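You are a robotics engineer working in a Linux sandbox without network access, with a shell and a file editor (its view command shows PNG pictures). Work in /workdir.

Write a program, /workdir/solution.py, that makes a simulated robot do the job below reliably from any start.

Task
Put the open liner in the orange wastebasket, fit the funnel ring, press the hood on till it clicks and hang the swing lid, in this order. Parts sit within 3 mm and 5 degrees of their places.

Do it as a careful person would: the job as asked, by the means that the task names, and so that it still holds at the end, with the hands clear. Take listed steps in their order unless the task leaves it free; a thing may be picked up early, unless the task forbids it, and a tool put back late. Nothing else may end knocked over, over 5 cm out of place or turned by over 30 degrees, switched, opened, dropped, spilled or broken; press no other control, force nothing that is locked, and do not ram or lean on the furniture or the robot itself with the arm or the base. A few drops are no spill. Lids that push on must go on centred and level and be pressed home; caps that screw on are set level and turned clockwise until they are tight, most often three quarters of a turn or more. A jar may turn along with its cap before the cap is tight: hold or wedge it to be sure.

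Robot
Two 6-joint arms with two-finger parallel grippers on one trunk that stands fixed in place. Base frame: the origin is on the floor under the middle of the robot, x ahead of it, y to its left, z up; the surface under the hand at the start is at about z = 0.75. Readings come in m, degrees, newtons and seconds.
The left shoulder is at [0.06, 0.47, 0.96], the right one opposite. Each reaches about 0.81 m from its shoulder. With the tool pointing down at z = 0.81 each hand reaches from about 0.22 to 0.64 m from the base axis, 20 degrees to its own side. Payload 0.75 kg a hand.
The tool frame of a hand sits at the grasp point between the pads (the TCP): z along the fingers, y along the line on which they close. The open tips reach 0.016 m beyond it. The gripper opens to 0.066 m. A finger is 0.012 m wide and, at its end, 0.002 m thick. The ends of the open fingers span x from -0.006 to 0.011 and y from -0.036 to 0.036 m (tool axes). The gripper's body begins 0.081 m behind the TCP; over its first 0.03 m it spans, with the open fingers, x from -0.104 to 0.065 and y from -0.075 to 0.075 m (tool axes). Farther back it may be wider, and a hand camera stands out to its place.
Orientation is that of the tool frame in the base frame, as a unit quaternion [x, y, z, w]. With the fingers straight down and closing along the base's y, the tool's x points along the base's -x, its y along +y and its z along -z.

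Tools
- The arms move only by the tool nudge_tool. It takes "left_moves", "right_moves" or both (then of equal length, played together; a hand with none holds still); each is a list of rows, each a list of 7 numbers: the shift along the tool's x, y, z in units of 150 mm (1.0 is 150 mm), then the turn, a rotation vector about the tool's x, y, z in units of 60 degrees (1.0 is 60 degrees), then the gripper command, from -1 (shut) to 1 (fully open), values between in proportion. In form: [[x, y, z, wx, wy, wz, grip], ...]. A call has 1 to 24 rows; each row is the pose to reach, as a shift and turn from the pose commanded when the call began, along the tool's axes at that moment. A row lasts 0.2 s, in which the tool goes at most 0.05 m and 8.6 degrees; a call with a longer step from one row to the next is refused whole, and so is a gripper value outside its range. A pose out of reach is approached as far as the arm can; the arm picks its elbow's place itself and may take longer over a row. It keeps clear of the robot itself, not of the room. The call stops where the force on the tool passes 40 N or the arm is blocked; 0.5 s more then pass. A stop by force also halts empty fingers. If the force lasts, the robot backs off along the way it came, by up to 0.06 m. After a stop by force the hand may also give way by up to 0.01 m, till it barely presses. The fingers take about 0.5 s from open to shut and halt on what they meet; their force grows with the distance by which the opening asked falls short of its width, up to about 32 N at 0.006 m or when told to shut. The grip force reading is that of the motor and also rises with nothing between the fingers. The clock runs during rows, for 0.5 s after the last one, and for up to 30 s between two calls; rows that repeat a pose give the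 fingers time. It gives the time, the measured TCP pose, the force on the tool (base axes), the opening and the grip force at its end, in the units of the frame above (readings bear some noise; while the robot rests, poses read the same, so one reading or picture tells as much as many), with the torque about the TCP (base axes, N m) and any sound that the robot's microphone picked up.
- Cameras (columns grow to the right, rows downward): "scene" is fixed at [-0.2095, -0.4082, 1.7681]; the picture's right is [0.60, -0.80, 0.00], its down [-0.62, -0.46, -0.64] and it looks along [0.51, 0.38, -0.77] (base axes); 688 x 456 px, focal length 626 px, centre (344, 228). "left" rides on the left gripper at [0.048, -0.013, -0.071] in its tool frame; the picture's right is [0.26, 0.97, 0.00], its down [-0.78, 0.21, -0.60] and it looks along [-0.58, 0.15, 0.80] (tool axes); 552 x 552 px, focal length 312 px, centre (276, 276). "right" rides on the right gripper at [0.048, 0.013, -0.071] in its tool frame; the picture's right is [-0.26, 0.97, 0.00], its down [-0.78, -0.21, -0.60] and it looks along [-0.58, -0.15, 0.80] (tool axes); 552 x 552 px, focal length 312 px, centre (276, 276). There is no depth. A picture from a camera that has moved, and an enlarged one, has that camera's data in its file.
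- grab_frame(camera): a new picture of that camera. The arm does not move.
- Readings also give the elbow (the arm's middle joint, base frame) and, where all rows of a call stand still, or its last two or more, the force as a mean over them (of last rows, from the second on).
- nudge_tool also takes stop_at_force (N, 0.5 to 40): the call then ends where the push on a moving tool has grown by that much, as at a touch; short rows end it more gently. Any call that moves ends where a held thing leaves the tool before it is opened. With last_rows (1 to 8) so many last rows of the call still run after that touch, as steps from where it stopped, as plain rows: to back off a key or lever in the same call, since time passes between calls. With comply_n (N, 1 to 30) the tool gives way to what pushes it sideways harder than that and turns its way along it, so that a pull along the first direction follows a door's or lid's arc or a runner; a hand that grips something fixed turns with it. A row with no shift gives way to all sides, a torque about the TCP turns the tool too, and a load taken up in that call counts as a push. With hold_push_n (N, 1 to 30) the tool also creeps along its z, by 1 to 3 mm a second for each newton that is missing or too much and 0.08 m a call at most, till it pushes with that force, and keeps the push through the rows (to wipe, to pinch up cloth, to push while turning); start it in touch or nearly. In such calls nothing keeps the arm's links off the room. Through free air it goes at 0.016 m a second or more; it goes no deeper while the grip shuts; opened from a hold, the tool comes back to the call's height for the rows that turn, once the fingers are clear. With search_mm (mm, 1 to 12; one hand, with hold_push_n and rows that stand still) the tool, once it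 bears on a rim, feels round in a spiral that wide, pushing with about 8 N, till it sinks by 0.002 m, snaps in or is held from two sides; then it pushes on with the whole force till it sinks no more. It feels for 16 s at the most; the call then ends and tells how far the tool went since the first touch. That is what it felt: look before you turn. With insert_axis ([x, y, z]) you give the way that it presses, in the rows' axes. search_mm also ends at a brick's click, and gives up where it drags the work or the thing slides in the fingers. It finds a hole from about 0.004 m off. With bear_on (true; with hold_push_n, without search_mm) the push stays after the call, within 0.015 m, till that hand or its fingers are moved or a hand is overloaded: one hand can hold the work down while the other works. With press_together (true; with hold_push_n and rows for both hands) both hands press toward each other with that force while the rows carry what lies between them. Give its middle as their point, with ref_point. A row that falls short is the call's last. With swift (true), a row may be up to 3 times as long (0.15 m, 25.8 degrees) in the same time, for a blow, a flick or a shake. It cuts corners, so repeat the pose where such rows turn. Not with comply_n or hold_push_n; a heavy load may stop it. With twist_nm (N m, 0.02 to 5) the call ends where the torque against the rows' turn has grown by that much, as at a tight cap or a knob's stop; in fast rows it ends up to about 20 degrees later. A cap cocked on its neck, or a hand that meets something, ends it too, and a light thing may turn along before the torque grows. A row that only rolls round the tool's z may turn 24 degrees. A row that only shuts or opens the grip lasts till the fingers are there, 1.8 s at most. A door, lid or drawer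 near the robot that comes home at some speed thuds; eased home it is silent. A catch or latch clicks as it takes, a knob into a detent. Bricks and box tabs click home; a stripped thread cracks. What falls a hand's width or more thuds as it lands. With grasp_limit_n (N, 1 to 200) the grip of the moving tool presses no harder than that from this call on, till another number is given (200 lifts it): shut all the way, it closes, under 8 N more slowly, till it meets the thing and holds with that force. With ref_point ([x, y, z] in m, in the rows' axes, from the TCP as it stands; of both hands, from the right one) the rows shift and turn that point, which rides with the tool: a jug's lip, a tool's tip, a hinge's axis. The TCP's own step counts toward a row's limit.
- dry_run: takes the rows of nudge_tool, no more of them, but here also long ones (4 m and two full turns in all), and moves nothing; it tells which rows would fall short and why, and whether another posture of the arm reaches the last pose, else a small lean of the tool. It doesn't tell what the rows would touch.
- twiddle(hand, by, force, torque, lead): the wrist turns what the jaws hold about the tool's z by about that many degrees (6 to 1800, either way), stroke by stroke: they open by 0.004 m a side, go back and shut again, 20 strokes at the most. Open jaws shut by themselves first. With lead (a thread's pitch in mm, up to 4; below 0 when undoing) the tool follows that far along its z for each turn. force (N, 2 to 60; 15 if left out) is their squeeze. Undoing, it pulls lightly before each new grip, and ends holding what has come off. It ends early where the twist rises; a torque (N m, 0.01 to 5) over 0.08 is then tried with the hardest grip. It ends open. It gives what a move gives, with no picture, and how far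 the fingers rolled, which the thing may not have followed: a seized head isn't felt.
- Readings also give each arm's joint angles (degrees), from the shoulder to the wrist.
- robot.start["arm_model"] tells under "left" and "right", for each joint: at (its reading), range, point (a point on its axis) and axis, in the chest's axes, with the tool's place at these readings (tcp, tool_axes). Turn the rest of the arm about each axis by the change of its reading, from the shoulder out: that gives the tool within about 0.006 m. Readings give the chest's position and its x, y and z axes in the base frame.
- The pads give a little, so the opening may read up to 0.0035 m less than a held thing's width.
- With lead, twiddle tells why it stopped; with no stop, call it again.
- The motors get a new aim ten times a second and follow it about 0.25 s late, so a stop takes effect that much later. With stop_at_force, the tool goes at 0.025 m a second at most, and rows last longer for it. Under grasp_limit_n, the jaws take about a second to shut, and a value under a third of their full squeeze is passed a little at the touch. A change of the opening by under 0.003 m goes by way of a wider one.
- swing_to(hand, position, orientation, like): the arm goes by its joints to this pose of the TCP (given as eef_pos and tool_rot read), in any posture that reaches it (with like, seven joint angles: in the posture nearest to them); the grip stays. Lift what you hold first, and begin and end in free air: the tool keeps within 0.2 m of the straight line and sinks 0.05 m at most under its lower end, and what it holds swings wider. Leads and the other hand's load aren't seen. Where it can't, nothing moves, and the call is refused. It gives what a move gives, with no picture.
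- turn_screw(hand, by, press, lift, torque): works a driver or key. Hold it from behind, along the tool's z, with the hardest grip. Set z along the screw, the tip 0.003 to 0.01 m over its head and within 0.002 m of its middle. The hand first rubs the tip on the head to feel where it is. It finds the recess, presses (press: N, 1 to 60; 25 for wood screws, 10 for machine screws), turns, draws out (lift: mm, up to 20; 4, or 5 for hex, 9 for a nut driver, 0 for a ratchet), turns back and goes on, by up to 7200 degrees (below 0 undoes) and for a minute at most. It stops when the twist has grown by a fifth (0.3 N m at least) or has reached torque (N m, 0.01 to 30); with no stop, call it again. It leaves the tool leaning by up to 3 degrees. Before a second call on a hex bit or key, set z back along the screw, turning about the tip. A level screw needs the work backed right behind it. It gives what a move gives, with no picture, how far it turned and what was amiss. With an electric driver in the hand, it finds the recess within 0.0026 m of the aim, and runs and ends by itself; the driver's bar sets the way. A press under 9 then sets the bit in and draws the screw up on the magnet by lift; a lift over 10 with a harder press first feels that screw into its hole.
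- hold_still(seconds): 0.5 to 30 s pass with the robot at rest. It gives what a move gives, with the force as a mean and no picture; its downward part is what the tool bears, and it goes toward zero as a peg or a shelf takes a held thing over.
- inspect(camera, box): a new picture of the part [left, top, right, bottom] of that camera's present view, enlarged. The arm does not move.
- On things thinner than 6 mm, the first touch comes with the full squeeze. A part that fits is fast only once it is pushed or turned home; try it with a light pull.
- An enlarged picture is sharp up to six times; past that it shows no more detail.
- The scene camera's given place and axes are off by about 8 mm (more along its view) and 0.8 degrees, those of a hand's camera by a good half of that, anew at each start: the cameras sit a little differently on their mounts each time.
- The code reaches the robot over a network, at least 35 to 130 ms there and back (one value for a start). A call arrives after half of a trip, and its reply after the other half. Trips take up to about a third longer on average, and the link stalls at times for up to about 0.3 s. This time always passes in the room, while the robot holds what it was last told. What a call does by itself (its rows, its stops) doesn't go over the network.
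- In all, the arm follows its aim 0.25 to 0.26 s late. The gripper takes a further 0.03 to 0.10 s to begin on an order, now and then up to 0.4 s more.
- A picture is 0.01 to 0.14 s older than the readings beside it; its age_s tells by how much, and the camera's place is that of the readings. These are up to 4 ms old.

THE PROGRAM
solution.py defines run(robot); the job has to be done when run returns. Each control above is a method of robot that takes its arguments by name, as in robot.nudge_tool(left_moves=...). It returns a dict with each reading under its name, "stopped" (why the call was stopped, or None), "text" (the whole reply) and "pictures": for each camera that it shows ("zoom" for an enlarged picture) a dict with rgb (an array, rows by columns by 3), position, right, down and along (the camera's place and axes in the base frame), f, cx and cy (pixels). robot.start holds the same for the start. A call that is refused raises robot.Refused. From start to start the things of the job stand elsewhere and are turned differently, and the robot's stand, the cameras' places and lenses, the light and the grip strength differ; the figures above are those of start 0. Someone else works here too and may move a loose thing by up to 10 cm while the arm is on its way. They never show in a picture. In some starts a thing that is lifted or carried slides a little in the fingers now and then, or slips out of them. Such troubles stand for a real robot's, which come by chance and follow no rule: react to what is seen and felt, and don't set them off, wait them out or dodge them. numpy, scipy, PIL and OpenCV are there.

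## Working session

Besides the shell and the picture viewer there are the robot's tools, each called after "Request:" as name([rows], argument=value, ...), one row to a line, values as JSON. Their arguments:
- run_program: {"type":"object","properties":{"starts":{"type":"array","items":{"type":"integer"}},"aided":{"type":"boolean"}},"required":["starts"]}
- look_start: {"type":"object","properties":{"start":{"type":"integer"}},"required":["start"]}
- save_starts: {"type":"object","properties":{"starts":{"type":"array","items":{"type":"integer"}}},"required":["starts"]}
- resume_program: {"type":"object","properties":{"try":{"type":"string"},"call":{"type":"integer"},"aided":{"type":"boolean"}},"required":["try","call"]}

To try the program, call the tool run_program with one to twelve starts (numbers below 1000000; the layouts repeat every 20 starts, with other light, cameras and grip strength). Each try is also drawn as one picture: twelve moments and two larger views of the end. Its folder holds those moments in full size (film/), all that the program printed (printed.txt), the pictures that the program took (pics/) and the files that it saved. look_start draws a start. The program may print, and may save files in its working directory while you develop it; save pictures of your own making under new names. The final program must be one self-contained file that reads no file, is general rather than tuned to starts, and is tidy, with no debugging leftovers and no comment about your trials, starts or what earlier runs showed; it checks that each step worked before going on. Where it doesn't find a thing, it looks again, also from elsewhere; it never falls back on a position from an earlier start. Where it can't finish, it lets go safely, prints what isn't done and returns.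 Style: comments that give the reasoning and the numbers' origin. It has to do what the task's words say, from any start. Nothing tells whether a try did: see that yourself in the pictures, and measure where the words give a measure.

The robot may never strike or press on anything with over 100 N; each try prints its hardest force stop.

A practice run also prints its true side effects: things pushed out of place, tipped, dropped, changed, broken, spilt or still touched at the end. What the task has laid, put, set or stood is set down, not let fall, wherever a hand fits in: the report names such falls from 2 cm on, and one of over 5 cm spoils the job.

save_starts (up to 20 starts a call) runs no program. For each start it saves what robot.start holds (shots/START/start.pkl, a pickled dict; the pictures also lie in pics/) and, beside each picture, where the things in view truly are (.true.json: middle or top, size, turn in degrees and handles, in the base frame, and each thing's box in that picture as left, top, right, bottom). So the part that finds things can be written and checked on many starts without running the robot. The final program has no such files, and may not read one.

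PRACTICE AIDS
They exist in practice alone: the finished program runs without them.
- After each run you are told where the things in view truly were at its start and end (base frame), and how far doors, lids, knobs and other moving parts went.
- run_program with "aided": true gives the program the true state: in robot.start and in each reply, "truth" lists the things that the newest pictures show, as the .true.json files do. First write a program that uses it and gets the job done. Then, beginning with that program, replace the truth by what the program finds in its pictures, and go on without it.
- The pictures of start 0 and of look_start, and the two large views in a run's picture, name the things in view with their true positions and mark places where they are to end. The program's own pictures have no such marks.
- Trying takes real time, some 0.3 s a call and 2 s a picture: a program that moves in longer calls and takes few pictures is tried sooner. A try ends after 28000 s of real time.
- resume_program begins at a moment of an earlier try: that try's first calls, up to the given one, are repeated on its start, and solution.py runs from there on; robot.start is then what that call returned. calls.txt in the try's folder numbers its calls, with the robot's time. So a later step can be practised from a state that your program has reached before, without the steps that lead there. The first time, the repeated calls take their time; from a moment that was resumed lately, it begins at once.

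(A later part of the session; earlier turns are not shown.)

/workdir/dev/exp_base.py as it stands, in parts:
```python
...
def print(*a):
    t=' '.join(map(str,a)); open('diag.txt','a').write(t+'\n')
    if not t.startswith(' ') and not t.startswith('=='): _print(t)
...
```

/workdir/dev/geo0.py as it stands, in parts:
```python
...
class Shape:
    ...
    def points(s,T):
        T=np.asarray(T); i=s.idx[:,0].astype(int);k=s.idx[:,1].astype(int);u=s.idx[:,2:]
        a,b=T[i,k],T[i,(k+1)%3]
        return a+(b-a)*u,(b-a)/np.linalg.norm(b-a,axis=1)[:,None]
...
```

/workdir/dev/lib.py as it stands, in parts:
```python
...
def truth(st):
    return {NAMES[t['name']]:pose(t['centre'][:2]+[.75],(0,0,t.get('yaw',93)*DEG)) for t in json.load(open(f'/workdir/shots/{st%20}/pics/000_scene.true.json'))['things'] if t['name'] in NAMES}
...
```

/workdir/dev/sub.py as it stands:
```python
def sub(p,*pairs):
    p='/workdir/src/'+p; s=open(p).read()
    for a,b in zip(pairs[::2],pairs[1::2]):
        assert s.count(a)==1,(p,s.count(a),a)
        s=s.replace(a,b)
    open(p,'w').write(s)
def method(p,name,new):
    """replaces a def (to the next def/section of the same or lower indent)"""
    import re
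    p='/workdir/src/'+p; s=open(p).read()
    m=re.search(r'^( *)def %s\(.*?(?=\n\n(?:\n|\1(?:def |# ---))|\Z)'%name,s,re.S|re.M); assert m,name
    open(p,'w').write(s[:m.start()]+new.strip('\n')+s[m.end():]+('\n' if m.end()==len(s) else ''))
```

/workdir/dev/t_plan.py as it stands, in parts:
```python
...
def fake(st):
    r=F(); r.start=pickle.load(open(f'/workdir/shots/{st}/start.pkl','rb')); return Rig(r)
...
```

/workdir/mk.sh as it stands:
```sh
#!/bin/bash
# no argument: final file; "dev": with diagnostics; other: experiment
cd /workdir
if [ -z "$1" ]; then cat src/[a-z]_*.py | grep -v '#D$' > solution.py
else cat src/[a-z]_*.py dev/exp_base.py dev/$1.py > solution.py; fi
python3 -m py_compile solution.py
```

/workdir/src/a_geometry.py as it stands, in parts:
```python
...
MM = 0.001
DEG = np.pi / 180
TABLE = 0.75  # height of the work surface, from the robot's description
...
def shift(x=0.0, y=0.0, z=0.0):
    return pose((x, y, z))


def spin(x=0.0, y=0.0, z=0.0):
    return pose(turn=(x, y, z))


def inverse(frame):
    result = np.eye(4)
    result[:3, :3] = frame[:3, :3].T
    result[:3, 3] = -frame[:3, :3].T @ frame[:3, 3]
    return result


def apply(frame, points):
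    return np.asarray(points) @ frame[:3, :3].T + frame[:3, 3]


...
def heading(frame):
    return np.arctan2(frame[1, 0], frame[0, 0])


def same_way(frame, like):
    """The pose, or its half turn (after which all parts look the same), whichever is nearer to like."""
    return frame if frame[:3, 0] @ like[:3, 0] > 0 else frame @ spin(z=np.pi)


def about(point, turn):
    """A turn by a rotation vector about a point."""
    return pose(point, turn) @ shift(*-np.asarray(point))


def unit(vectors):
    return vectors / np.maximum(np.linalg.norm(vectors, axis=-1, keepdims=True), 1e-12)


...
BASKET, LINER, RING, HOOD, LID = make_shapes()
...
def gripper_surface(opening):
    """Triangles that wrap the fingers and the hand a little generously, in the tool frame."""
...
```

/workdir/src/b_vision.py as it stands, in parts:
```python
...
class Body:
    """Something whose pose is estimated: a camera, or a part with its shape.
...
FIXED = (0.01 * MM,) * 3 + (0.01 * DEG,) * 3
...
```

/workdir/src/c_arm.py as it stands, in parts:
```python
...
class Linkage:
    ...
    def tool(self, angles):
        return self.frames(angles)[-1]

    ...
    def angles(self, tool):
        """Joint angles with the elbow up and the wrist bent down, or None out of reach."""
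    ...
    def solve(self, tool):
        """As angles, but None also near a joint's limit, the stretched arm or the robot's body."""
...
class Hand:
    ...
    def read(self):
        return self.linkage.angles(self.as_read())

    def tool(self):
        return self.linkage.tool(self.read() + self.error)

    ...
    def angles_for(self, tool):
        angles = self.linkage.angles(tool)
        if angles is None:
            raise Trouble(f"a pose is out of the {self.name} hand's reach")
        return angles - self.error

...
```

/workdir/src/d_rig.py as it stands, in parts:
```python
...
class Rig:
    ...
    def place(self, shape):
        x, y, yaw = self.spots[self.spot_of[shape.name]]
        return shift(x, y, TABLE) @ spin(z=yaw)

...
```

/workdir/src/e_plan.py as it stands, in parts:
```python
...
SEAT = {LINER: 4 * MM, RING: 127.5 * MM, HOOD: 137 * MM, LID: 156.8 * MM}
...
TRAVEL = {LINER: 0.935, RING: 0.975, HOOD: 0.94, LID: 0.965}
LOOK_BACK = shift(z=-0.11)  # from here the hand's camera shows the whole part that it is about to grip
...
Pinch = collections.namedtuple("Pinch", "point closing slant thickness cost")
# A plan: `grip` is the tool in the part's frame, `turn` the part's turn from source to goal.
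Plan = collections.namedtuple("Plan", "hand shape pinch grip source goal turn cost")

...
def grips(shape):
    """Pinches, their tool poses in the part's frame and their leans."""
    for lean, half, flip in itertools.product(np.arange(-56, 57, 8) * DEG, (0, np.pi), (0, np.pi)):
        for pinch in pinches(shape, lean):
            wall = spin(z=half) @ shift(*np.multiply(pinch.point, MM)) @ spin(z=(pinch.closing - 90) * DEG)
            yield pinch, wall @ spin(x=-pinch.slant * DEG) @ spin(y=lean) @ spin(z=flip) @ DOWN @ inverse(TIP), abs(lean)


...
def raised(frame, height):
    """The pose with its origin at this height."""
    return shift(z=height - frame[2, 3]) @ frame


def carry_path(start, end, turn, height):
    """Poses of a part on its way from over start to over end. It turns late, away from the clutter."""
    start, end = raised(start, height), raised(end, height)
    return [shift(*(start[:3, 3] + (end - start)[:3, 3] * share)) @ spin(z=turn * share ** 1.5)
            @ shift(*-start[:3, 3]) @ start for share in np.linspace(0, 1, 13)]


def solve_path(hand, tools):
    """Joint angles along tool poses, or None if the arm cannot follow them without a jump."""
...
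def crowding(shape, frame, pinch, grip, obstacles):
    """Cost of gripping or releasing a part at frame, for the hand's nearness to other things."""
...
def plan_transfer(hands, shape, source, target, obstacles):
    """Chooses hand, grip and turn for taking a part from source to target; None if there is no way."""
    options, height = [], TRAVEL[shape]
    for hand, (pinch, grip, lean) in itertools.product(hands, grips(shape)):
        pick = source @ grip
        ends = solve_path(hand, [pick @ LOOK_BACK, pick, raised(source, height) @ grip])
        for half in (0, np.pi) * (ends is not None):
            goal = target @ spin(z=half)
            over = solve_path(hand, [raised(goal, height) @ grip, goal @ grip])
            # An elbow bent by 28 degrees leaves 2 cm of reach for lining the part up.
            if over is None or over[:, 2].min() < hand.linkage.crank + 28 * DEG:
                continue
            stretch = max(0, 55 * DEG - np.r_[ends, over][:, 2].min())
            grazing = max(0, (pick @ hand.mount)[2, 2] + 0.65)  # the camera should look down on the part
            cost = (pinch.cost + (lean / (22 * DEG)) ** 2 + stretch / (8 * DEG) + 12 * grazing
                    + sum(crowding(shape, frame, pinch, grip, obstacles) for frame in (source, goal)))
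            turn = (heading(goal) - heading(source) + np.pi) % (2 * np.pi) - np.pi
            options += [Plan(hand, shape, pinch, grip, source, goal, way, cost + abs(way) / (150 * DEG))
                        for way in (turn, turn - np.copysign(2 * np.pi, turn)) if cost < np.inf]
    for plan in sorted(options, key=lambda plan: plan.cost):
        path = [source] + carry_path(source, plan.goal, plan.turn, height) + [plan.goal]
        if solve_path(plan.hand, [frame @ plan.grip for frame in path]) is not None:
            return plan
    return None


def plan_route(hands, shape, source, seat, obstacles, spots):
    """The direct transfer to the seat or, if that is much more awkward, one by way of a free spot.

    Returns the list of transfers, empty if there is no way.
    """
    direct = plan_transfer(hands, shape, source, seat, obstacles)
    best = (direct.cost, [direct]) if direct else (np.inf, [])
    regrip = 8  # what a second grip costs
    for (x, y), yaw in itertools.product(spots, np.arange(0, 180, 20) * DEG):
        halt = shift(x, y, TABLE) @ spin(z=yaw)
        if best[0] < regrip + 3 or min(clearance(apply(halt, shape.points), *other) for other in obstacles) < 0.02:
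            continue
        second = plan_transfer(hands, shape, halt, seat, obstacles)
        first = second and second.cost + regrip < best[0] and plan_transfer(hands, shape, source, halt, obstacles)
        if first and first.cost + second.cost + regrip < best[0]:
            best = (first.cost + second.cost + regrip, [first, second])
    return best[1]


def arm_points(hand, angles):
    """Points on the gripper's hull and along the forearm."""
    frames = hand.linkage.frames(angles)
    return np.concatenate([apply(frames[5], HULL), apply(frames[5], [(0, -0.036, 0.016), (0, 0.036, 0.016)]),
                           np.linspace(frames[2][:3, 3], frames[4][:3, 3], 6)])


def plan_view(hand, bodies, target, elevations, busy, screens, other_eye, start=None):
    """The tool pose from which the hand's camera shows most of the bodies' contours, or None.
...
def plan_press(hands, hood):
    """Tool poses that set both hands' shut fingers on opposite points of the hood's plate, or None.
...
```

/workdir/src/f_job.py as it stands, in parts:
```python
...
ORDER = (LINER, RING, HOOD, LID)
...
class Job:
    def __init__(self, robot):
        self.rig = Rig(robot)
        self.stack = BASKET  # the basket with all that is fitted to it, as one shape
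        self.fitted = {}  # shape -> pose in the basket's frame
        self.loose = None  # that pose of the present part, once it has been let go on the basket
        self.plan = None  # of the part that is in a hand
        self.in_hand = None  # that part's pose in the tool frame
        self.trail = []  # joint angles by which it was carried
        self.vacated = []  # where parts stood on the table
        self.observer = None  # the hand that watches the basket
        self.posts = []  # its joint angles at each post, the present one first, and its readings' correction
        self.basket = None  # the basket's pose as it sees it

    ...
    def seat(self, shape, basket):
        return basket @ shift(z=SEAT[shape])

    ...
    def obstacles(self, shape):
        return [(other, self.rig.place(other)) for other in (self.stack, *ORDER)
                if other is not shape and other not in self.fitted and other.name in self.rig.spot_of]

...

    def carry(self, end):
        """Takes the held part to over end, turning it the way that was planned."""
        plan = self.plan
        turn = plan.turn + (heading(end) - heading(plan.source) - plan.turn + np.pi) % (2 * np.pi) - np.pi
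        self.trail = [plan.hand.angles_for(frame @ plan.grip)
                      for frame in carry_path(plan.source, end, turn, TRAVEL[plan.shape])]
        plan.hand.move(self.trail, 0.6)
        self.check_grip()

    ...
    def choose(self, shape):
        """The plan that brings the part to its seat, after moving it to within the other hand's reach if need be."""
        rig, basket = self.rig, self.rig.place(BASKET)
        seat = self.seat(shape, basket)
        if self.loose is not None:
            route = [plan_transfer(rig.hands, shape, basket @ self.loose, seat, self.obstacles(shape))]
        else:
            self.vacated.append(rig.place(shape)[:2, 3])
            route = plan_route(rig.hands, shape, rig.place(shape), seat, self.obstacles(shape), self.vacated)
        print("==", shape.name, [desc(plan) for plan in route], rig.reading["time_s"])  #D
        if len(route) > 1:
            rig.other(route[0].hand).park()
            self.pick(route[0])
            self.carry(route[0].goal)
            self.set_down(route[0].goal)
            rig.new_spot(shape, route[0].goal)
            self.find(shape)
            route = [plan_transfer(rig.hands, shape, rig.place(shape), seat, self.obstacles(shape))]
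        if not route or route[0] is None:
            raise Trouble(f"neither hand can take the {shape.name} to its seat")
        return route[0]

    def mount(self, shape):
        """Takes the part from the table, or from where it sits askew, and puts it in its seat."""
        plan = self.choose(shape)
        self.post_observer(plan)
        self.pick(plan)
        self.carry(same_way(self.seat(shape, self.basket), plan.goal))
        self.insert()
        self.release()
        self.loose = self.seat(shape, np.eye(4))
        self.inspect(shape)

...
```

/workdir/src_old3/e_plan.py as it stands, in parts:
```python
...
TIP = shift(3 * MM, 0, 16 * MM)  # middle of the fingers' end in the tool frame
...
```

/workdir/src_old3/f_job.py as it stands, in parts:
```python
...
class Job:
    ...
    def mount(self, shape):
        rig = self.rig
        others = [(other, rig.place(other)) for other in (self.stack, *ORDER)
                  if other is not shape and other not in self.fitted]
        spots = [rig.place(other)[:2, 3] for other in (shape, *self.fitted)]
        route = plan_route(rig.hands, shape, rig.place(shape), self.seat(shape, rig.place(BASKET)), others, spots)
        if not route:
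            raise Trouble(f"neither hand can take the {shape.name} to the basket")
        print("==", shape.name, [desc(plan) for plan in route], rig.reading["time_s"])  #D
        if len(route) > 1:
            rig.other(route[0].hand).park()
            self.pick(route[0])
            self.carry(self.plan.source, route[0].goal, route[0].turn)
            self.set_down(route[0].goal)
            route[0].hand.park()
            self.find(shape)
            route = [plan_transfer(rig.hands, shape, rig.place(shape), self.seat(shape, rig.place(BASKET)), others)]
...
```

```bash
cd /workdir/dev; sed -n 1,12p t_plan.py; python3 - <<'E'
from sub import *
sub('e_plan.py','''def plan_route(hands, shape, source, seat, obstacles, spots):
    """The direct transfer to the seat or, if that is much more awkward, one by way of a free spot.

    Returns the list of transfers, empty if there is no way.
    """''','''def plan_route(hands, shape, source, seat, obstacles, spots, front):
    """The direct transfer to the seat or, if that is much more awkward, one by way of a free spot.

    The table is known to be there from x = front on. Returns the transfers, none if there is no way.
    """''','''    for (x, y), yaw in itertools.product(spots, np.arange(0, 180, 20) * DEG):
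        halt = shift(x, y, TABLE) @ spin(z=yaw)
''','''    for (x, y), yaw, aside in itertools.product(spots, np.arange(0, 180, 20) * DEG, (0, -0.04)):
        halt = shift(x, y + aside * np.sign(y - seat[1, 3]), TABLE) @ spin(z=yaw)
        halt[0, 3] += min(0, front - apply(halt, shape.points)[:, 0].min())  # as near to the robot as is safe
''')
sub('f_job.py','''            self.vacated.append(rig.place(shape)[:2, 3])
            route = plan_route(rig.hands, shape, rig.place(shape), seat, self.obstacles(shape), self.vacated)
''','''            spots = [rig.place(other)[:2, 3] for other in (shape, *self.fitted)]
            front = min(apply(rig.place(other), other.points)[:, 0].min()
                        for other in (BASKET, *ORDER) if other.name in rig.spot_of)
            route = plan_route(rig.hands, shape, rig.place(shape), seat, self.obstacles(shape), spots, front)
''','''        self.vacated = []  # where parts stood on the table
''','')
E
cat > t_route.py <<'E'
from t_plan import *
from multiprocessing import Pool
def one(st):
    rig=fake(st); T=truth(st); out=[]; t=time.time(); front=min(apply(f,s.points)[:,0].min() for s,f in T.items())
    for k,sh in enumerate(ORDER):
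        obst=[(o,T[o]) for o in (BASKET,)+ORDER[k+1:]]
        r=plan_route(rig.hands,sh,T[sh],T[BASKET]@shift(z=SEAT[sh]),obst,[T[o][:2,3] for o in ORDER[:k+1]],front)
        if len(r)!=1 or r[0].cost>11 or sh is LINER: out.append(sh.name[-5:]+' '+' + '.join(map(desc,r)))
        if r:
            plan=r[-1]; hand=plan.hand; shape=sh; basket=T[BASKET]; ob=rig.other(hand)
            hover = raised(plan.goal, TRAVEL[shape]) if shape is LINER else shift(z=0.02) @ plan.goal
            way = carry_path(plan.source, plan.goal, plan.turn, TRAVEL[shape])[6:] + [plan.goal]
            busy = np.concatenate([np.r_[arm_points(hand, hand.linkage.angles(frame @ plan.grip)), apply(frame, shape.points[::20])] for frame in way])
            height, elevations = (0.18, (25, 35)) if shape is LINER else (0.16, (35, 55))
            sc=([Body(hover, FIXED, shape), Body(basket, FIXED, BASKET)], apply(basket, (0, 0, height)), elevations, busy, [apply(hover @ plan.grip, gripper_surface(0.005))])
            view = plan_view(ob, *sc, (hover @ plan.grip @ hand.mount)[:3, 3])
            if view is None: out.append(sh.name+' NOVIEW'); continue
            v2=plan_view(ob,*sc,(view@ob.mount)[:3,3],ob.linkage.angles(view))
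            a=0 if v2 is None else np.arccos(unit((view@ob.mount)[:3,3]-sc[1])@unit((v2@ob.mount)[:3,3]-sc[1]))/DEG
            if a<40: out.append('%s views %d'%(sh.name[-5:],a))
    P=plan_press(rig.hands,T[BASKET]@shift(z=SEAT[HOOD]))
    out.append('press '+('NONE' if P is None else '%d,%d l%d,%d'%(*(inverse(T[BASKET])@P[0]@TIP)[:2,3]/MM,*(np.arccos(-p[2,2])/DEG+.5 for p in P))))
    return '%2d '%st+' | '.join(out)+' %.0fs'%(time.time()-t)
if __name__=='__main__':
    with Pool(2) as p:
        for l in p.imap(one,list(map(int,sys.argv[1:])) or range(20)): print(l)
E
OMP_NUM_THREADS=1 python3 t_route.py
```

```text
from lib import *
import time
class F: pass
def fake(st):
    r=F(); r.start=pickle.load(open(f'/workdir/shots/{st}/start.pkl','rb')); return Rig(r)
def desc(p):
    if p is None: return 'NONE'
    W=spin(z=(p.pinch.closing-90)*DEG)[:3,0]
    return '%s %d,%d/%d l%2.0f t%4.0f c%.0f'%(p.hand.name[0],*p.pinch.point[:2],p.pinch.slant,np.arcsin(abs(p.grip[:3,2]@W))/DEG,p.turn/DEG,p.cost)
if __name__=='__main__':
  for st in range(20):
    rig=fake(st); T=truth(st); out=[]; t=time.time()
 0 liner l 48,46/0 l 0 t  -3 c1 | liner views 39 |  ring  | g lid views 35 | press -55,-56 l20,32 21s
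 1 liner l 60,35/0 l 0 t  31 c3 | liner views 27 |  ring views 28 | press 54,-57 l20,8 12s
 2 liner l 39,46/0 l24 t  -3 c10 |  ring views 36 | hood views 35 | g lid l 0,0/0 l 8 t   8 c0 + l 0,0/0 l40 t -90 c9 | press -55,-57 l20,32 20s
 3 liner l -24,46/0 l48 t  66 c36 |  ring views 24 | g lid l 0,0/0 l24 t  85 c10 + r 0,0/0 l48 t -21 c10 | g lid views 36 | press 29,-56 l32,20 16s
 4 liner r -35,46/0 l32 t -95 c19 | liner views 31 |  ring  | hood views 36 | g lid l 0,0/0 l40 t  84 c18 | press 0,-56 l32,20 23s
 5 liner l 30,46/0 l40 t  39 c22 | liner views 27 |  ring r 60,0/40 l16 t  12 c12 | g lid l 0,0/0 l40 t  34 c12 | g lid views 36 | press 55,-56 l20,8 24s
 6 liner l 30,46/0 l40 t  18 c17 | liner views 27 |  ring views 31 | hood r 61,0/0 l 0 t   4 c0 + r 61,0/0 l40 t  31 c4 | hood views 28 | press 55,-56 l44,20 11s
 7 liner l 35,46/0 l32 t  -1 c13 |  ring r 65,0/30 l24 t -46 c15 |  ring views 35 | hood views 35 | press -54,56 l32,20 24s
 8 liner l 45,46/0 l 8 t -25 c4 |  ring views 36 | hood views 36 | g lid views 36 | press -55,-56 l20,20 11s
 9 liner l -45,46/0 l 8 t-107 c4 | liner views 39 |  ring views 36 | g lid views 36 | press 0,56 l32,20 11s
10 liner l -45,46/0 l 8 t-124 c5 | liner views 27 |  ring views 35 | hood views 36 | press 29,-57 l20,20 11s
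11 liner l 48,46/0 l 0 t  11 c1 | liner views 39 |  ring views 38 | g lid views 36 | press 55,-57 l20,20 11s
12 liner l 48,46/0 l 0 t   7 c0 + r -45,46/0 l 8 t -89 c5 | liner views 27 |  ring r 0,47/40 l16 t -13 c12 |  ring views 35 | hood views 39 | g lid views 28 | press 30,57 l20,20 26s
13 liner r -42,46/0 l16 t -82 c9 | liner views 27 |  ring r 0,50/35 l16 t -26 c15 |  ring views 35 | hood views 36 | press 0,-57 l20,32 22s
14 liner l 60,-29/0 l16 t -81 c10 | liner views 27 | hood views 24 | g lid l 0,0/0 l48 t -82 c12 | g lid views 27 | press 0,57 l20,32 17s
15 liner r -39,46/0 l24 t-107 c16 | liner views 27 |  ring views 22 | hood views 36 | g lid l 0,0/0 l56 t -98 c19 | press 0,-57 l32,20 23s
16 liner l 48,46/0 l 0 t -37 c0 |  ring views 36 | g lid views 36 | press 55,57 l8,20 13s
17 liner l 60,-25/0 l24 t -73 c12 | liner views 27 |  ring views 35 | hood r 61,0/0 l16 t  69 c1 + r 61,0/0 l48 t  20 c8 | hood views 28 | g lid views 36 | press 0,56 l32,32 13s
18 liner l -48,46/0 l 8 t -73 c4 + r 35,46/0 l32 t -35 c15 | liner views 27 |  ring views 28 | hood views 36 | g lid l 0,0/0 l48 t  67 c16 | g lid views 36 | press 0,-57 l32,20 16s
19 liner l 42,46/0 l16 t -17 c6 |  ring r 60,0/40 l 0 t -65 c13 |  ring views 36 | press -55,-57 l20,20 21s
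```

```bash
cd /workdir/dev; cat > t_ring.py <<'E'
from t_plan import *
import collections
for st in map(int,sys.argv[1:]):
    rig=fake(st); T=truth(st); sh=RING; obst=[(o,T[o]) for o in (BASKET,HOOD,LID)]; source=T[sh]; hand=rig.right; C=collections.Counter()
    for pinch,grip,lean in grips(sh):
        pick=source@grip; key=(round(np.arctan2(-pick[1,1]*np.sign(pick[2,1])*-1,pick[0,1]*np.sign(pick[2,1]))/DEG),pinch.slant)
        a=[hand.linkage.solve(t) is not None for t in (pick@LOOK_BACK,pick,raised(source,TRAVEL[sh])@grip)]
        if not all(a): C[key+('src',)]+=1; continue
        if crowding(sh,source,pinch,grip,obst)==np.inf: C[key+('crowd',)]+=1; continue
        ok=[solve_path(hand,[raised(g,TRAVEL[sh])@grip,g@grip]) for g in (T[BASKET]@shift(z=SEAT[sh])@spin(z=h) for h in (0,np.pi))]
        C[key+('goal' if all(o is None or o[:,2].min()<hand.linkage.crank+28*DEG for o in ok) else 'OK',)]+=1
    print(st)
    for k in sorted({k[:2] for k in C}): print('  ',k,{c[2]:v for c,v in C.items() if c[:2]==k})
E
python3 t_ring.py 0 4
```

```text
0
   (-116, 30) {'src': 87, 'crowd': 3}
   (-116, 35) {'src': 90}
   (-116, 40) {'src': 90}
   (-26, 30) {'src': 90}
   (-26, 35) {'src': 90}
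   (-26, 40) {'src': 90}
   (64, 30) {'src': 69, 'crowd': 21}
   (64, 35) {'src': 63, 'crowd': 27}
   (64, 40) {'src': 68, 'crowd': 22}
   (154, 30) {'src': 32, 'OK': 8, 'crowd': 38, 'goal': 12}
   (154, 35) {'src': 34, 'OK': 7, 'goal': 12, 'crowd': 37}
   (154, 40) {'src': 36, 'OK': 6, 'goal': 11, 'crowd': 37}
4
   (-92, 30) {'src': 60, 'crowd': 30}
   (-92, 35) {'src': 62, 'crowd': 28}
   (-92, 40) {'src': 72, 'crowd': 18}
   (-2, 30) {'src': 90}
   (-2, 35) {'src': 90}
   (-2, 40) {'src': 90}
   (88, 30) {'src': 55, 'crowd': 35}
   (88, 35) {'src': 58, 'crowd': 32}
   (88, 40) {'src': 57, 'crowd': 33}
   (178, 30) {'src': 46, 'OK': 7, 'goal': 9, 'crowd': 28}
   (178, 35) {'src': 49, 'OK': 6, 'crowd': 27, 'goal': 8}
   (178, 40) {'src': 54, 'crowd': 30, 'OK': 1, 'goal': 5}
```

```bash
cd /workdir/dev; cat > t_ring.py <<'E'
from t_plan import *
for st in map(int,sys.argv[1:]):
    rig=fake(st); T=truth(st); sh=RING; obst=[(o,T[o]) for o in (BASKET,HOOD,LID)]; source=T[sh]; hand=rig.right; n=0
    for pinch,grip,lean in grips(sh):
        pick=source@grip
        if pinch.slant!=35 or min(abs(pinch.point[0]),abs(pinch.point[1]))>1: continue
        A=solve_path(hand,(pick@LOOK_BACK,pick,raised(source,TRAVEL[sh])@grip))
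        if hand.linkage.solve(pick) is None or crowding(sh,source,pinch,grip,obst)==np.inf: continue
        print(st,'z',pick[:3,2].round(2),'x',pick[:3,0].round(2),'lean',round(lean/DEG),'crowd %.1f'%crowding(sh,source,pinch,grip,obst),*[(hand.linkage.angles(t)/DEG).round()[2:] for t in (pick@LOOK_BACK,pick,raised(source,TRAVEL[sh])@grip)],A is not None)
print(hand.linkage.limits/DEG)
E
python3 t_ring.py 0 4
```

```text
Traceback (most recent call last):
  File "/workdir/dev/t_ring.py", line 9, in <module>
    print(st,'z',pick[:3,2].round(2),'x',pick[:3,0].round(2),'lean',round(lean/DEG),'crowd %.1f'%crowding(sh,source,pinch,grip,obst),*[(hand.linkage.angles(t)/DEG).round()[2:] for t in (pick@LOOK_BACK,pick,raised(source,TRAVEL[sh])@grip)],A is not None)
                                                                                                                                        ~~~~~~~~~~~~~~~~~~~~~~^~~~
TypeError: unsupported operand type(s) for /: 'NoneType' and 'float'
```

```bash
cd /workdir/dev; sed -i 's/\*\[(hand.linkage.angles(t)\/DEG).round()\[2:\] for/*[None if hand.linkage.angles(t) is None else (hand.linkage.angles(t)\/DEG).round()[[0,2,3,4,5]].astype(int) for/' t_ring.py; python3 t_ring.py 0 4
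```

```text
0 z [-0.65 -0.14 -0.75] x [ 0.19  0.92 -0.33] lean 24 crowd 11.2 None [ 34  61  15 100 140] [ 34  44  19 130 150] False
0 z [-0.62 -0.01 -0.79] x [ 0.28  0.93 -0.23] lean 16 crowd 10.8 [ 29  39  19 115 143] [ 32  70  19  91 138] [ 32  55  22 120 149] False
0 z [-0.57  0.12 -0.81] x [ 0.36  0.93 -0.11] lean 8 crowd 10.2 [ 26  57  22 102 138] [ 30  79  23  82 134] [ 30  64  25 111 148] True
0 z [-0.57  0.12 -0.81] x [-0.36 -0.93  0.11] lean 8 crowd 12.9 [ 26  55  22 103 -41] [ 31  77  24  83 -45] [ 31  62  25 112 -32] True
0 z [-0.52  0.25 -0.82] x [ 0.44  0.9  -0.  ] lean 0 crowd 11.6 [ 22  72  25  92 134] [ 28  86  29  74 130] [ 28  72  28 103 145] True
0 z [-0.52  0.25 -0.82] x [-0.44 -0.9  -0.  ] lean 0 crowd 11.3 [ 23  70  26  92 -46] [ 29  85  29  75 -49] [ 29  71  29 103 -34] True
0 z [-0.45  0.37 -0.81] x [-0.51 -0.86 -0.11] lean 8 crowd 11.6 [ 20  82  30  83 -51] [ 26  92  36  67 -55] [ 26  79  32  95 -37] True
0 z [-0.37  0.49 -0.79] x [-0.56 -0.79 -0.23] lean 16 crowd 13.0 [ 16  93  36  75 -58] [ 24  99  44  60 -63] [ 24  87  37  87 -40] True
4 z [-0.57 -0.12 -0.81] x [-0.05  0.99 -0.11] lean 8 crowd 12.5 None [ 28  56  10  99 116] [ 28  33  13 133 124] False
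4 z [-0.57  0.02 -0.82] x [ 0.03  1.   -0.  ] lean 0 crowd 11.2 [ 23  11  18 128 122] [ 25  63  15  94 114] [ 25  43  19 125 124] False
4 z [-0.56  0.16 -0.81] x [0.11 0.99 0.11] lean 8 crowd 12.3 [ 19  40  21 111 116] [ 23  69  21  88 111] [ 23  52  24 118 123] True
4 z [-0.54  0.29 -0.79] x [0.19 0.96 0.23] lean 16 crowd 14.7 [ 15  53  26 103 111] [ 20  74  28  83 107] [ 20  60  30 111 122] True
4 z [-0.54  0.29 -0.79] x [-0.19 -0.96 -0.23] lean 16 crowd 13.2 [ 15  52  26 104 -68] [ 20  73  28  84 -73] [ 20  58  30 111 -57] True
4 z [-0.51  0.42 -0.75] x [-0.27 -0.9  -0.33] lean 24 crowd 14.0 [ 11  62  31  97 -73] [ 18  78  35  80 -78] [ 18  66  35 105 -60] True
4 z [-0.47  0.55 -0.69] x [-0.33 -0.84 -0.43] lean 32 crowd 15.6 [  7  70  37  92 -79] [ 15  83  42  76 -83] [ 15  73  41 100 -63] True
[[-175. -104.    2. -175. -105. -175.]
 [ 175.   70.  178.  175.  126.  175.]]
```

```bash
cd /workdir/dev; python3 - <<'E'
from sub import *
sub('e_plan.py','''# A plan: `grip` is the tool in the part's frame, `turn` the part's turn from source to goal.
Plan = collections.namedtuple("Plan", "hand shape pinch grip source goal turn cost")''','''# A plan: `grip` is the tool in the part's frame, `turn` the part's turn from source to goal, and
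# `early` how far (-1 to 1) that turn runs ahead of the travel.
Plan = collections.namedtuple("Plan", "hand shape pinch grip source goal turn early cost")''',
'''def carry_path(start, end, turn, height):
    """Poses of a part on its way from over start to over end. It turns late, away from the clutter."""
    start, end = raised(start, height), raised(end, height)
    return [shift(*(start[:3, 3] + (end - start)[:3, 3] * share)) @ spin(z=turn * share ** 1.5)
            @ shift(*-start[:3, 3]) @ start for share in np.linspace(0, 1, 13)]
''','''def carry_path(plan):
    """Poses of a part on its way from over its source to over its goal."""
    start, end = (raised(frame, TRAVEL[plan.shape]) for frame in (plan.source, plan.goal))
    turn = plan.turn + (heading(end) - heading(start) - plan.turn + np.pi) % (2 * np.pi) - np.pi
    shares = np.linspace(0, 1, 13)
    lead = plan.early * shares * (1 - shares)
    return [shift(*(end - start)[:3, 3] * way) @ about(start[:3, 3], (0, 0, turn * turned)) @ start
            for way, turned in zip(shares - lead, shares + lead)]
''','''            options += [Plan(hand, shape, pinch, grip, source, goal, way, cost + abs(way) / (150 * DEG))
                        for way in (turn, turn - np.copysign(2 * np.pi, turn)) if cost < np.inf]
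    for plan in sorted(options, key=lambda plan: plan.cost):
        path = [source] + carry_path(source, plan.goal, plan.turn, height) + [plan.goal]
''','''            # A late turn is preferred, since it keeps the hand away from the clutter.
            options += [Plan(hand, shape, pinch, grip, source, goal, way, early, cost + abs(way) / (150 * DEG) + early + 0.3)
                        for way in (turn, turn - np.copysign(2 * np.pi, turn)) for early in (-0.3, 1) if cost < np.inf]
    for plan in sorted(options, key=lambda plan: plan.cost):
        path = [source] + carry_path(plan) + [plan.goal]
''')
sub('f_job.py','''carry_path(plan.source, plan.goal, plan.turn, TRAVEL[shape])[6:]''','carry_path(plan)[5:]',
'''        """Takes the held part to over end, turning it the way that was planned."""
        plan = self.plan
        turn = plan.turn + (heading(end) - heading(plan.source) - plan.turn + np.pi) % (2 * np.pi) - np.pi
        self.trail = [plan.hand.angles_for(frame @ plan.grip)
                      for frame in carry_path(plan.source, end, turn, TRAVEL[plan.shape])]
''','''        """Takes the held part to over its goal."""
        plan = self.plan
        self.trail = [plan.hand.angles_for(frame @ plan.grip) for frame in carry_path(plan)]
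''','def carry(self, end):','def carry(self):','self.carry(route[0].goal)','self.carry()','self.carry(same_way(self.seat(shape, self.basket), plan.goal))','self.carry()')
E
sed -i 's/carry_path(plan.source, plan.goal, plan.turn, TRAVEL\[shape\])\[6:\]/carry_path(plan)[5:]/' t_route.py; OMP_NUM_THREADS=1 python3 t_route.py 0 4 7 19 | sed 's/[a-z ]* views [0-9]* |//g'; cd ..; ./mk.sh dev
```

```text
 0 liner l 48,46/0 l 0 t  -3 c1 |  ring  | press -55,-56 l20,32 21s
 4 liner r -35,46/0 l32 t -95 c19 |  ring  | g lid l 0,0/0 l40 t  84 c18 | press 0,-56 l32,20 23s
 7 liner l 35,46/0 l32 t  -1 c13 |  ring r 65,0/30 l24 t -46 c15 | press -54,56 l32,20 29s
19 liner l 42,46/0 l16 t -17 c6 |  ring r 60,0/40 l 0 t -65 c13 | press -55,-57 l20,20 24s
```

```bash
cd /workdir/dev; cat > t_ring2.py <<'E'
from t_plan import *
for st in map(int,sys.argv[1:]):
    rig=fake(st); T=truth(st); sh=RING; obst=[(o,T[o]) for o in (BASKET,HOOD,LID)]; source=T[sh]; hand=rig.right; n=0
    for pinch,grip,lean in grips(sh):
        pick=source@grip
        if pinch.slant!=35 or min(abs(pinch.point[0]),abs(pinch.point[1]))>1: continue
        A=solve_path(hand,(pick@LOOK_BACK,pick,raised(source,TRAVEL[sh])@grip))
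        if A is None or crowding(sh,source,pinch,grip,obst)==np.inf: continue
        for half in (0,np.pi):
            g=T[BASKET]@shift(z=SEAT[sh])@spin(z=half); o=solve_path(hand,[raised(g,TRAVEL[sh])@grip,g@grip])
            if o is None: continue
            print(st,'lean',round(lean/DEG),(A[-1]/DEG).round(),'->',(o/DEG).round().tolist(),'turn',round((heading(g)-heading(source))/DEG),crowding(sh,g,pinch,grip,obst))
E
python3 t_ring2.py 0 4
```

```text
0 lean 8 [ 30.  31.  64.  25. 111. 148.] -> [[71.0, 28.0, 69.0, -33.0, 66.0, -13.0], [71.0, 33.0, 79.0, -38.0, 53.0, -2.0]] turn -154 0.0
0 lean 0 [ 28.  25.  72.  28. 103. 145.] -> [[72.0, 34.0, 57.0, -34.0, 78.0, -14.0], [72.0, 38.0, 69.0, -37.0, 65.0, -4.0]] turn -154 0.0
4 lean 8 [ 23.  38.  52.  24. 118. 123.] -> [[67.0, 26.0, 72.0, -36.0, 79.0, -13.0], [67.0, 32.0, 82.0, -39.0, 67.0, -3.0]] turn -180 0.0
4 lean 16 [ 20.  34.  60.  30. 111. 122.] -> [[68.0, 33.0, 62.0, -38.0, 90.0, -14.0], [68.0, 37.0, 72.0, -39.0, 78.0, -4.0]] turn -180 0.0
```

```bash
cd /workdir/dev; cat >> t_ring2.py <<'E'
            if lean<.2 and st==0 and not n:
              n=1; t=heading(g)-heading(source)
              for way in (t,t-np.copysign(2*np.pi,t)):
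                for e in (-.3,1):
                  p=Plan(hand,sh,pinch,grip,source,g,way,e,0); print(round(way/DEG),e,[None if hand.linkage.angles(f@grip) is None else (hand.linkage.angles(f@grip)/DEG).round()[2:].astype(int).tolist() for f in carry_path(p)[1::2]])
E
python3 t_ring2.py 0
```

```text
0 lean 8 [ 30.  31.  64.  25. 111. 148.] -> [[71.0, 28.0, 69.0, -33.0, 66.0, -13.0], [71.0, 33.0, 79.0, -38.0, 53.0, -2.0]] turn -154 0.0
-154 -0.3 [[66, 28, 107, 155], [76, 34, 93, 171], [88, 37, 74, -171], [99, 33, 53, -143], [100, 7, 38, -90], [85, -27, 51, -30]]
-154 1 [[84, 31, 95, 162], [113, 38, 65, -168], [124, 22, 38, -115], [117, -19, 38, -46], [101, -32, 51, -18], [80, -33, 62, -11]]
206 -0.3 [[43, 23, 123, 143], None, None, None, None, [45, -35, 87, 2]]
206 1 [[30, 15, 134, 127], None, [53, -31, 109, 41], [77, -36, 85, 21], [85, -36, 69, 4], [78, -34, 64, -9]]
0 lean 0 [ 28.  25.  72.  28. 103. 145.] -> [[72.0, 34.0, 57.0, -34.0, 78.0, -14.0], [72.0, 38.0, 69.0, -37.0, 65.0, -4.0]] turn -154 0.0
```

```bash
cd /workdir/dev; python3 - <<'E'
from sub import *
sub('e_plan.py','''# A plan: `grip` is the tool in the part's frame, `turn` the part's turn from source to goal, and
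# `early` how far (-1 to 1) that turn runs ahead of the travel.
Plan = collections.namedtuple("Plan", "hand shape pinch grip source goal turn early cost")''','''# A plan: `grip` is the tool in the part's frame, `turn` the part's turn from source to goal, or
# None if it cannot stay upright on the way.
Plan = collections.namedtuple("Plan", "hand shape pinch grip source goal turn cost")''',
'''    turn = plan.turn + (heading(end) - heading(start) - plan.turn + np.pi) % (2 * np.pi) - np.pi
    shares = np.linspace(0, 1, 13)
    lead = plan.early * shares * (1 - shares)
    return [shift(*(end - start)[:3, 3] * way) @ about(start[:3, 3], (0, 0, turn * turned)) @ start
            for way, turned in zip(shares - lead, shares + lead)]
''','''    if plan.turn is None:  # the joints take the shortest way, and the part is lifted by as much as it dips
        ends = [plan.hand.angles_for(frame @ plan.grip) + plan.hand.error for frame in (start, end)]
        frames = [plan.hand.linkage.tool(angles) @ inverse(plan.grip) for angles in np.linspace(*ends, 13)]
        return [shift(z=start[2, 3] - apply(frame, plan.shape.points)[:, 2].min()) @ frame for frame in frames]
    # It turns late, away from the clutter.
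    turn = plan.turn + (heading(end) - heading(start) - plan.turn + np.pi) % (2 * np.pi) - np.pi
    return [shift(*(end - start)[:3, 3] * share) @ about(start[:3, 3], (0, 0, turn * share ** 1.5)) @ start
            for share in np.linspace(0, 1, 13)]
''','''            # A late turn is preferred, since it keeps the hand away from the clutter.
            options += [Plan(hand, shape, pinch, grip, source, goal, way, early, cost + abs(way) / (150 * DEG) + early + 0.3)
                        for way in (turn, turn - np.copysign(2 * np.pi, turn)) for early in (-0.3, 1) if cost < np.inf]
''','''            options += [Plan(hand, shape, pinch, grip, source, goal, way, cost + (5 if way is None else abs(way) / (150 * DEG)))
                        for way in (turn, turn - np.copysign(2 * np.pi, turn), None) if cost < np.inf]
''')
for f in ('exp_base.py','t_plan.py'):
    s=open(f).read().replace("p.turn/DEG,p.cost","999 if p.turn is None else p.turn/DEG,p.cost"); open(f,'w').write(s)
E
OMP_NUM_THREADS=1 python3 t_route.py 0 4 7 19 | sed 's/[a-z ]* views [0-9]* |//g'; cd ..; ./mk.sh dev
```

```text
 0 liner l 48,46/0 l 0 t  -3 c1 |  ring r 0,47/40 l 0 t 999 c18 | press -55,-56 l20,32 21s
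 4 liner r -35,46/0 l32 t -95 c19 |  ring r 65,0/30 l 8 t 999 c20 | g lid l 0,0/0 l40 t  84 c18 | press 0,-56 l32,20 24s
 7 liner l 35,46/0 l32 t  -1 c13 |  ring r 65,0/30 l24 t -46 c15 | press -54,56 l32,20 25s
19 liner l 42,46/0 l16 t -17 c6 |  ring r 60,0/40 l 0 t -65 c13 | press -55,-57 l20,20 21s
```

Request:
run_program(starts=[9,0,7,12], aided=true)

```text
start 9: the program ran to its end; ended at 449 s after 207 calls; force stops 0; side effects: none; picture: runs/021_start9/film.png
truly, at the start (base frame, m): open liner middle [0.37, 0.205, 0.808]; desk bin top [0.419, 0.024, 0.754], turned -14.0 degrees; funnel ring middle [0.42, -0.158, 0.762], turned 89.0 degrees; swing lid middle [0.352, 0.397, 0.772], turned 107.0 degrees; basket hood middle [0.442, -0.411, 0.778], turned 9.0 degrees; orange wastebasket middle [0.419, 0.024, 0.825], turned -14.0 degrees; paper cup middle [0.67, 0.12, 0.806], turned -90.0 degrees; spare bin bag middle [0.612, 0.276, 0.757]
truly, at the end (base frame, m): open liner middle [0.418, 0.014, 0.813]; funnel ring middle [0.418, 0.018, 0.89], turned 165.0 degrees; swing lid middle [0.352, 0.397, 0.772], turned 107.0 degrees; basket hood middle [0.442, -0.411, 0.778], turned 9.0 degrees; basket leaflet middle [0.518, 0.571, 0.857], turned -89.0 degrees
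truly, parts that move: spray bottle trigger turns from 0 (shut) to 20 (open) degrees: -0 at the start, -0 to -0 on the way, -0 at the end
The funnel ring sits askew; once more.
Trouble: the funnel ring is not where it was.
Trouble: the wastebasket is not where it was.
Trouble: the wastebasket is not where it was.
Trouble: the wastebasket is not where it was.
Giving up: the funnel ring is not in place after 5 tries.
Not done: funnel ring, hood, swing lid
cpu 109

start 0: the program ran to its end; ended at 465 s after 215 calls; force stops 0; side effects: none; picture: runs/021_start0/film.png
truly, at the start (base frame, m): open liner middle [0.32, 0.205, 0.808]; desk bin top [0.395, 0.02, 0.754], turned -90.0 degrees; funnel ring middle [0.328, -0.165, 0.762], turned 64.0 degrees; swing lid middle [0.278, 0.473, 0.772], turned -10.0 degrees; basket hood middle [0.351, -0.373, 0.778], turned -87.0 degrees; orange wastebasket middle [0.395, 0.02, 0.825], turned -90.0 degrees; paper cup middle [0.62, 0.12, 0.806], turned -90.0 degrees; spare bin bag middle [0.562, 0.276, 0.757]
truly, at the end (base frame, m): open liner middle [0.378, 0.016, 0.812]; funnel ring middle [0.36, 0.02, 0.896], turned -89.0 degrees; swing lid middle [0.278, 0.473, 0.772], turned -10.0 degrees; basket hood middle [0.351, -0.373, 0.778], turned -87.0 degrees; basket leaflet middle [0.466, 0.596, 0.857], turned -87.0 degrees
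truly, parts that move: spray bottle trigger turns from 0 (shut) to 20 (open) degrees: -0 at the start, -0 to -0 on the way, -0 at the end
The funnel ring sits askew; once more.
Trouble: the funnel ring and the basket do not show as they should.
Trouble: the wastebasket is not where it was.
Trouble: the wastebasket is not where it was.
Trouble: the wastebasket is not where it was.
Giving up: the funnel ring is not in place after 5 tries.
Not done: funnel ring, hood, swing lid
cpu 115

start 7: the program ran to its end; ended at 334 s after 152 calls; force stops 0; side effects: none; picture: runs/021_start7/film.png
truly, at the start (base frame, m): open liner middle [0.42, 0.055, 0.808]; desk bin top [0.389, -0.097, 0.754], turned -88.0 degrees; funnel ring middle [0.519, -0.335, 0.762], turned 138.0 degrees; swing lid middle [0.371, 0.269, 0.772], turned -91.0 degrees; basket hood middle [0.489, -0.608, 0.778], turned 20.0 degrees; orange wastebasket middle [0.389, -0.097, 0.825], turned -88.0 degrees; spare bin bag middle [0.662, 0.126, 0.757]; sponge middle [0.7, -0.49, 0.766]; paper cup middle [0.72, -0.03, 0.806], turned -90.0 degrees; basket leaflet middle [0.558, 0.413, 0.857], turned -79.0 degrees
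truly, at the end (base frame, m): open liner middle [0.39, -0.095, 0.812]; funnel ring middle [0.519, -0.335, 0.762], turned 138.0 degrees; swing lid middle [0.371, 0.269, 0.772], turned -91.0 degrees; basket hood middle [0.489, -0.608, 0.778], turned 20.0 degrees; basket leaflet middle [0.558, 0.413, 0.857], turned -79.0 degrees
The liner sits askew; once more.
Trouble: the liner is not in the fingers.
Trouble: the wastebasket is not where it was.
Trouble: the wastebasket is not where it was.
Trouble: the wastebasket is not where it was.
Giving up: the liner is not in place after 5 tries.
Not done: liner, funnel ring, hood, swing lid
cpu 77

start 12: the program ran to its end; ended at 663 s after 322 calls; force stops 0; side effects: none; picture: runs/021_start12/film.png
truly, at the start (base frame, m): open liner middle [0.37, 0.105, 0.808]; desk bin top [0.341, -0.09, 0.754], turned 11.0 degrees; funnel ring middle [0.42, -0.305, 0.762], turned 24.0 degrees; swing lid middle [0.314, 0.299, 0.772], turned -21.0 degrees; basket hood middle [0.406, -0.535, 0.778], turned 146.0 degrees; orange wastebasket middle [0.341, -0.09, 0.825], turned 11.0 degrees; paper cup middle [0.67, 0.02, 0.806], turned -90.0 degrees; spare bin bag middle [0.612, 0.176, 0.757]
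truly, at the end (base frame, m): open liner middle [0.339, -0.091, 0.812]; funnel ring middle [0.42, -0.305, 0.762], turned 24.0 degrees; swing lid middle [0.314, 0.299, 0.772], turned -21.0 degrees; basket hood middle [0.406, -0.535, 0.778], turned 146.0 degrees; basket leaflet middle [0.521, 0.487, 0.857], turned -87.0 degrees
Trouble: the liner and the basket do not show as they should.
The liner sits askew; once more.
Trouble: the liner is not in the fingers.
Trouble: the liner is not where it was.
Trouble: the liner is not where it was.
Giving up: the liner is not in place after 5 tries.
Not done: liner, funnel ring, hood, swing lid
cpu 128
```

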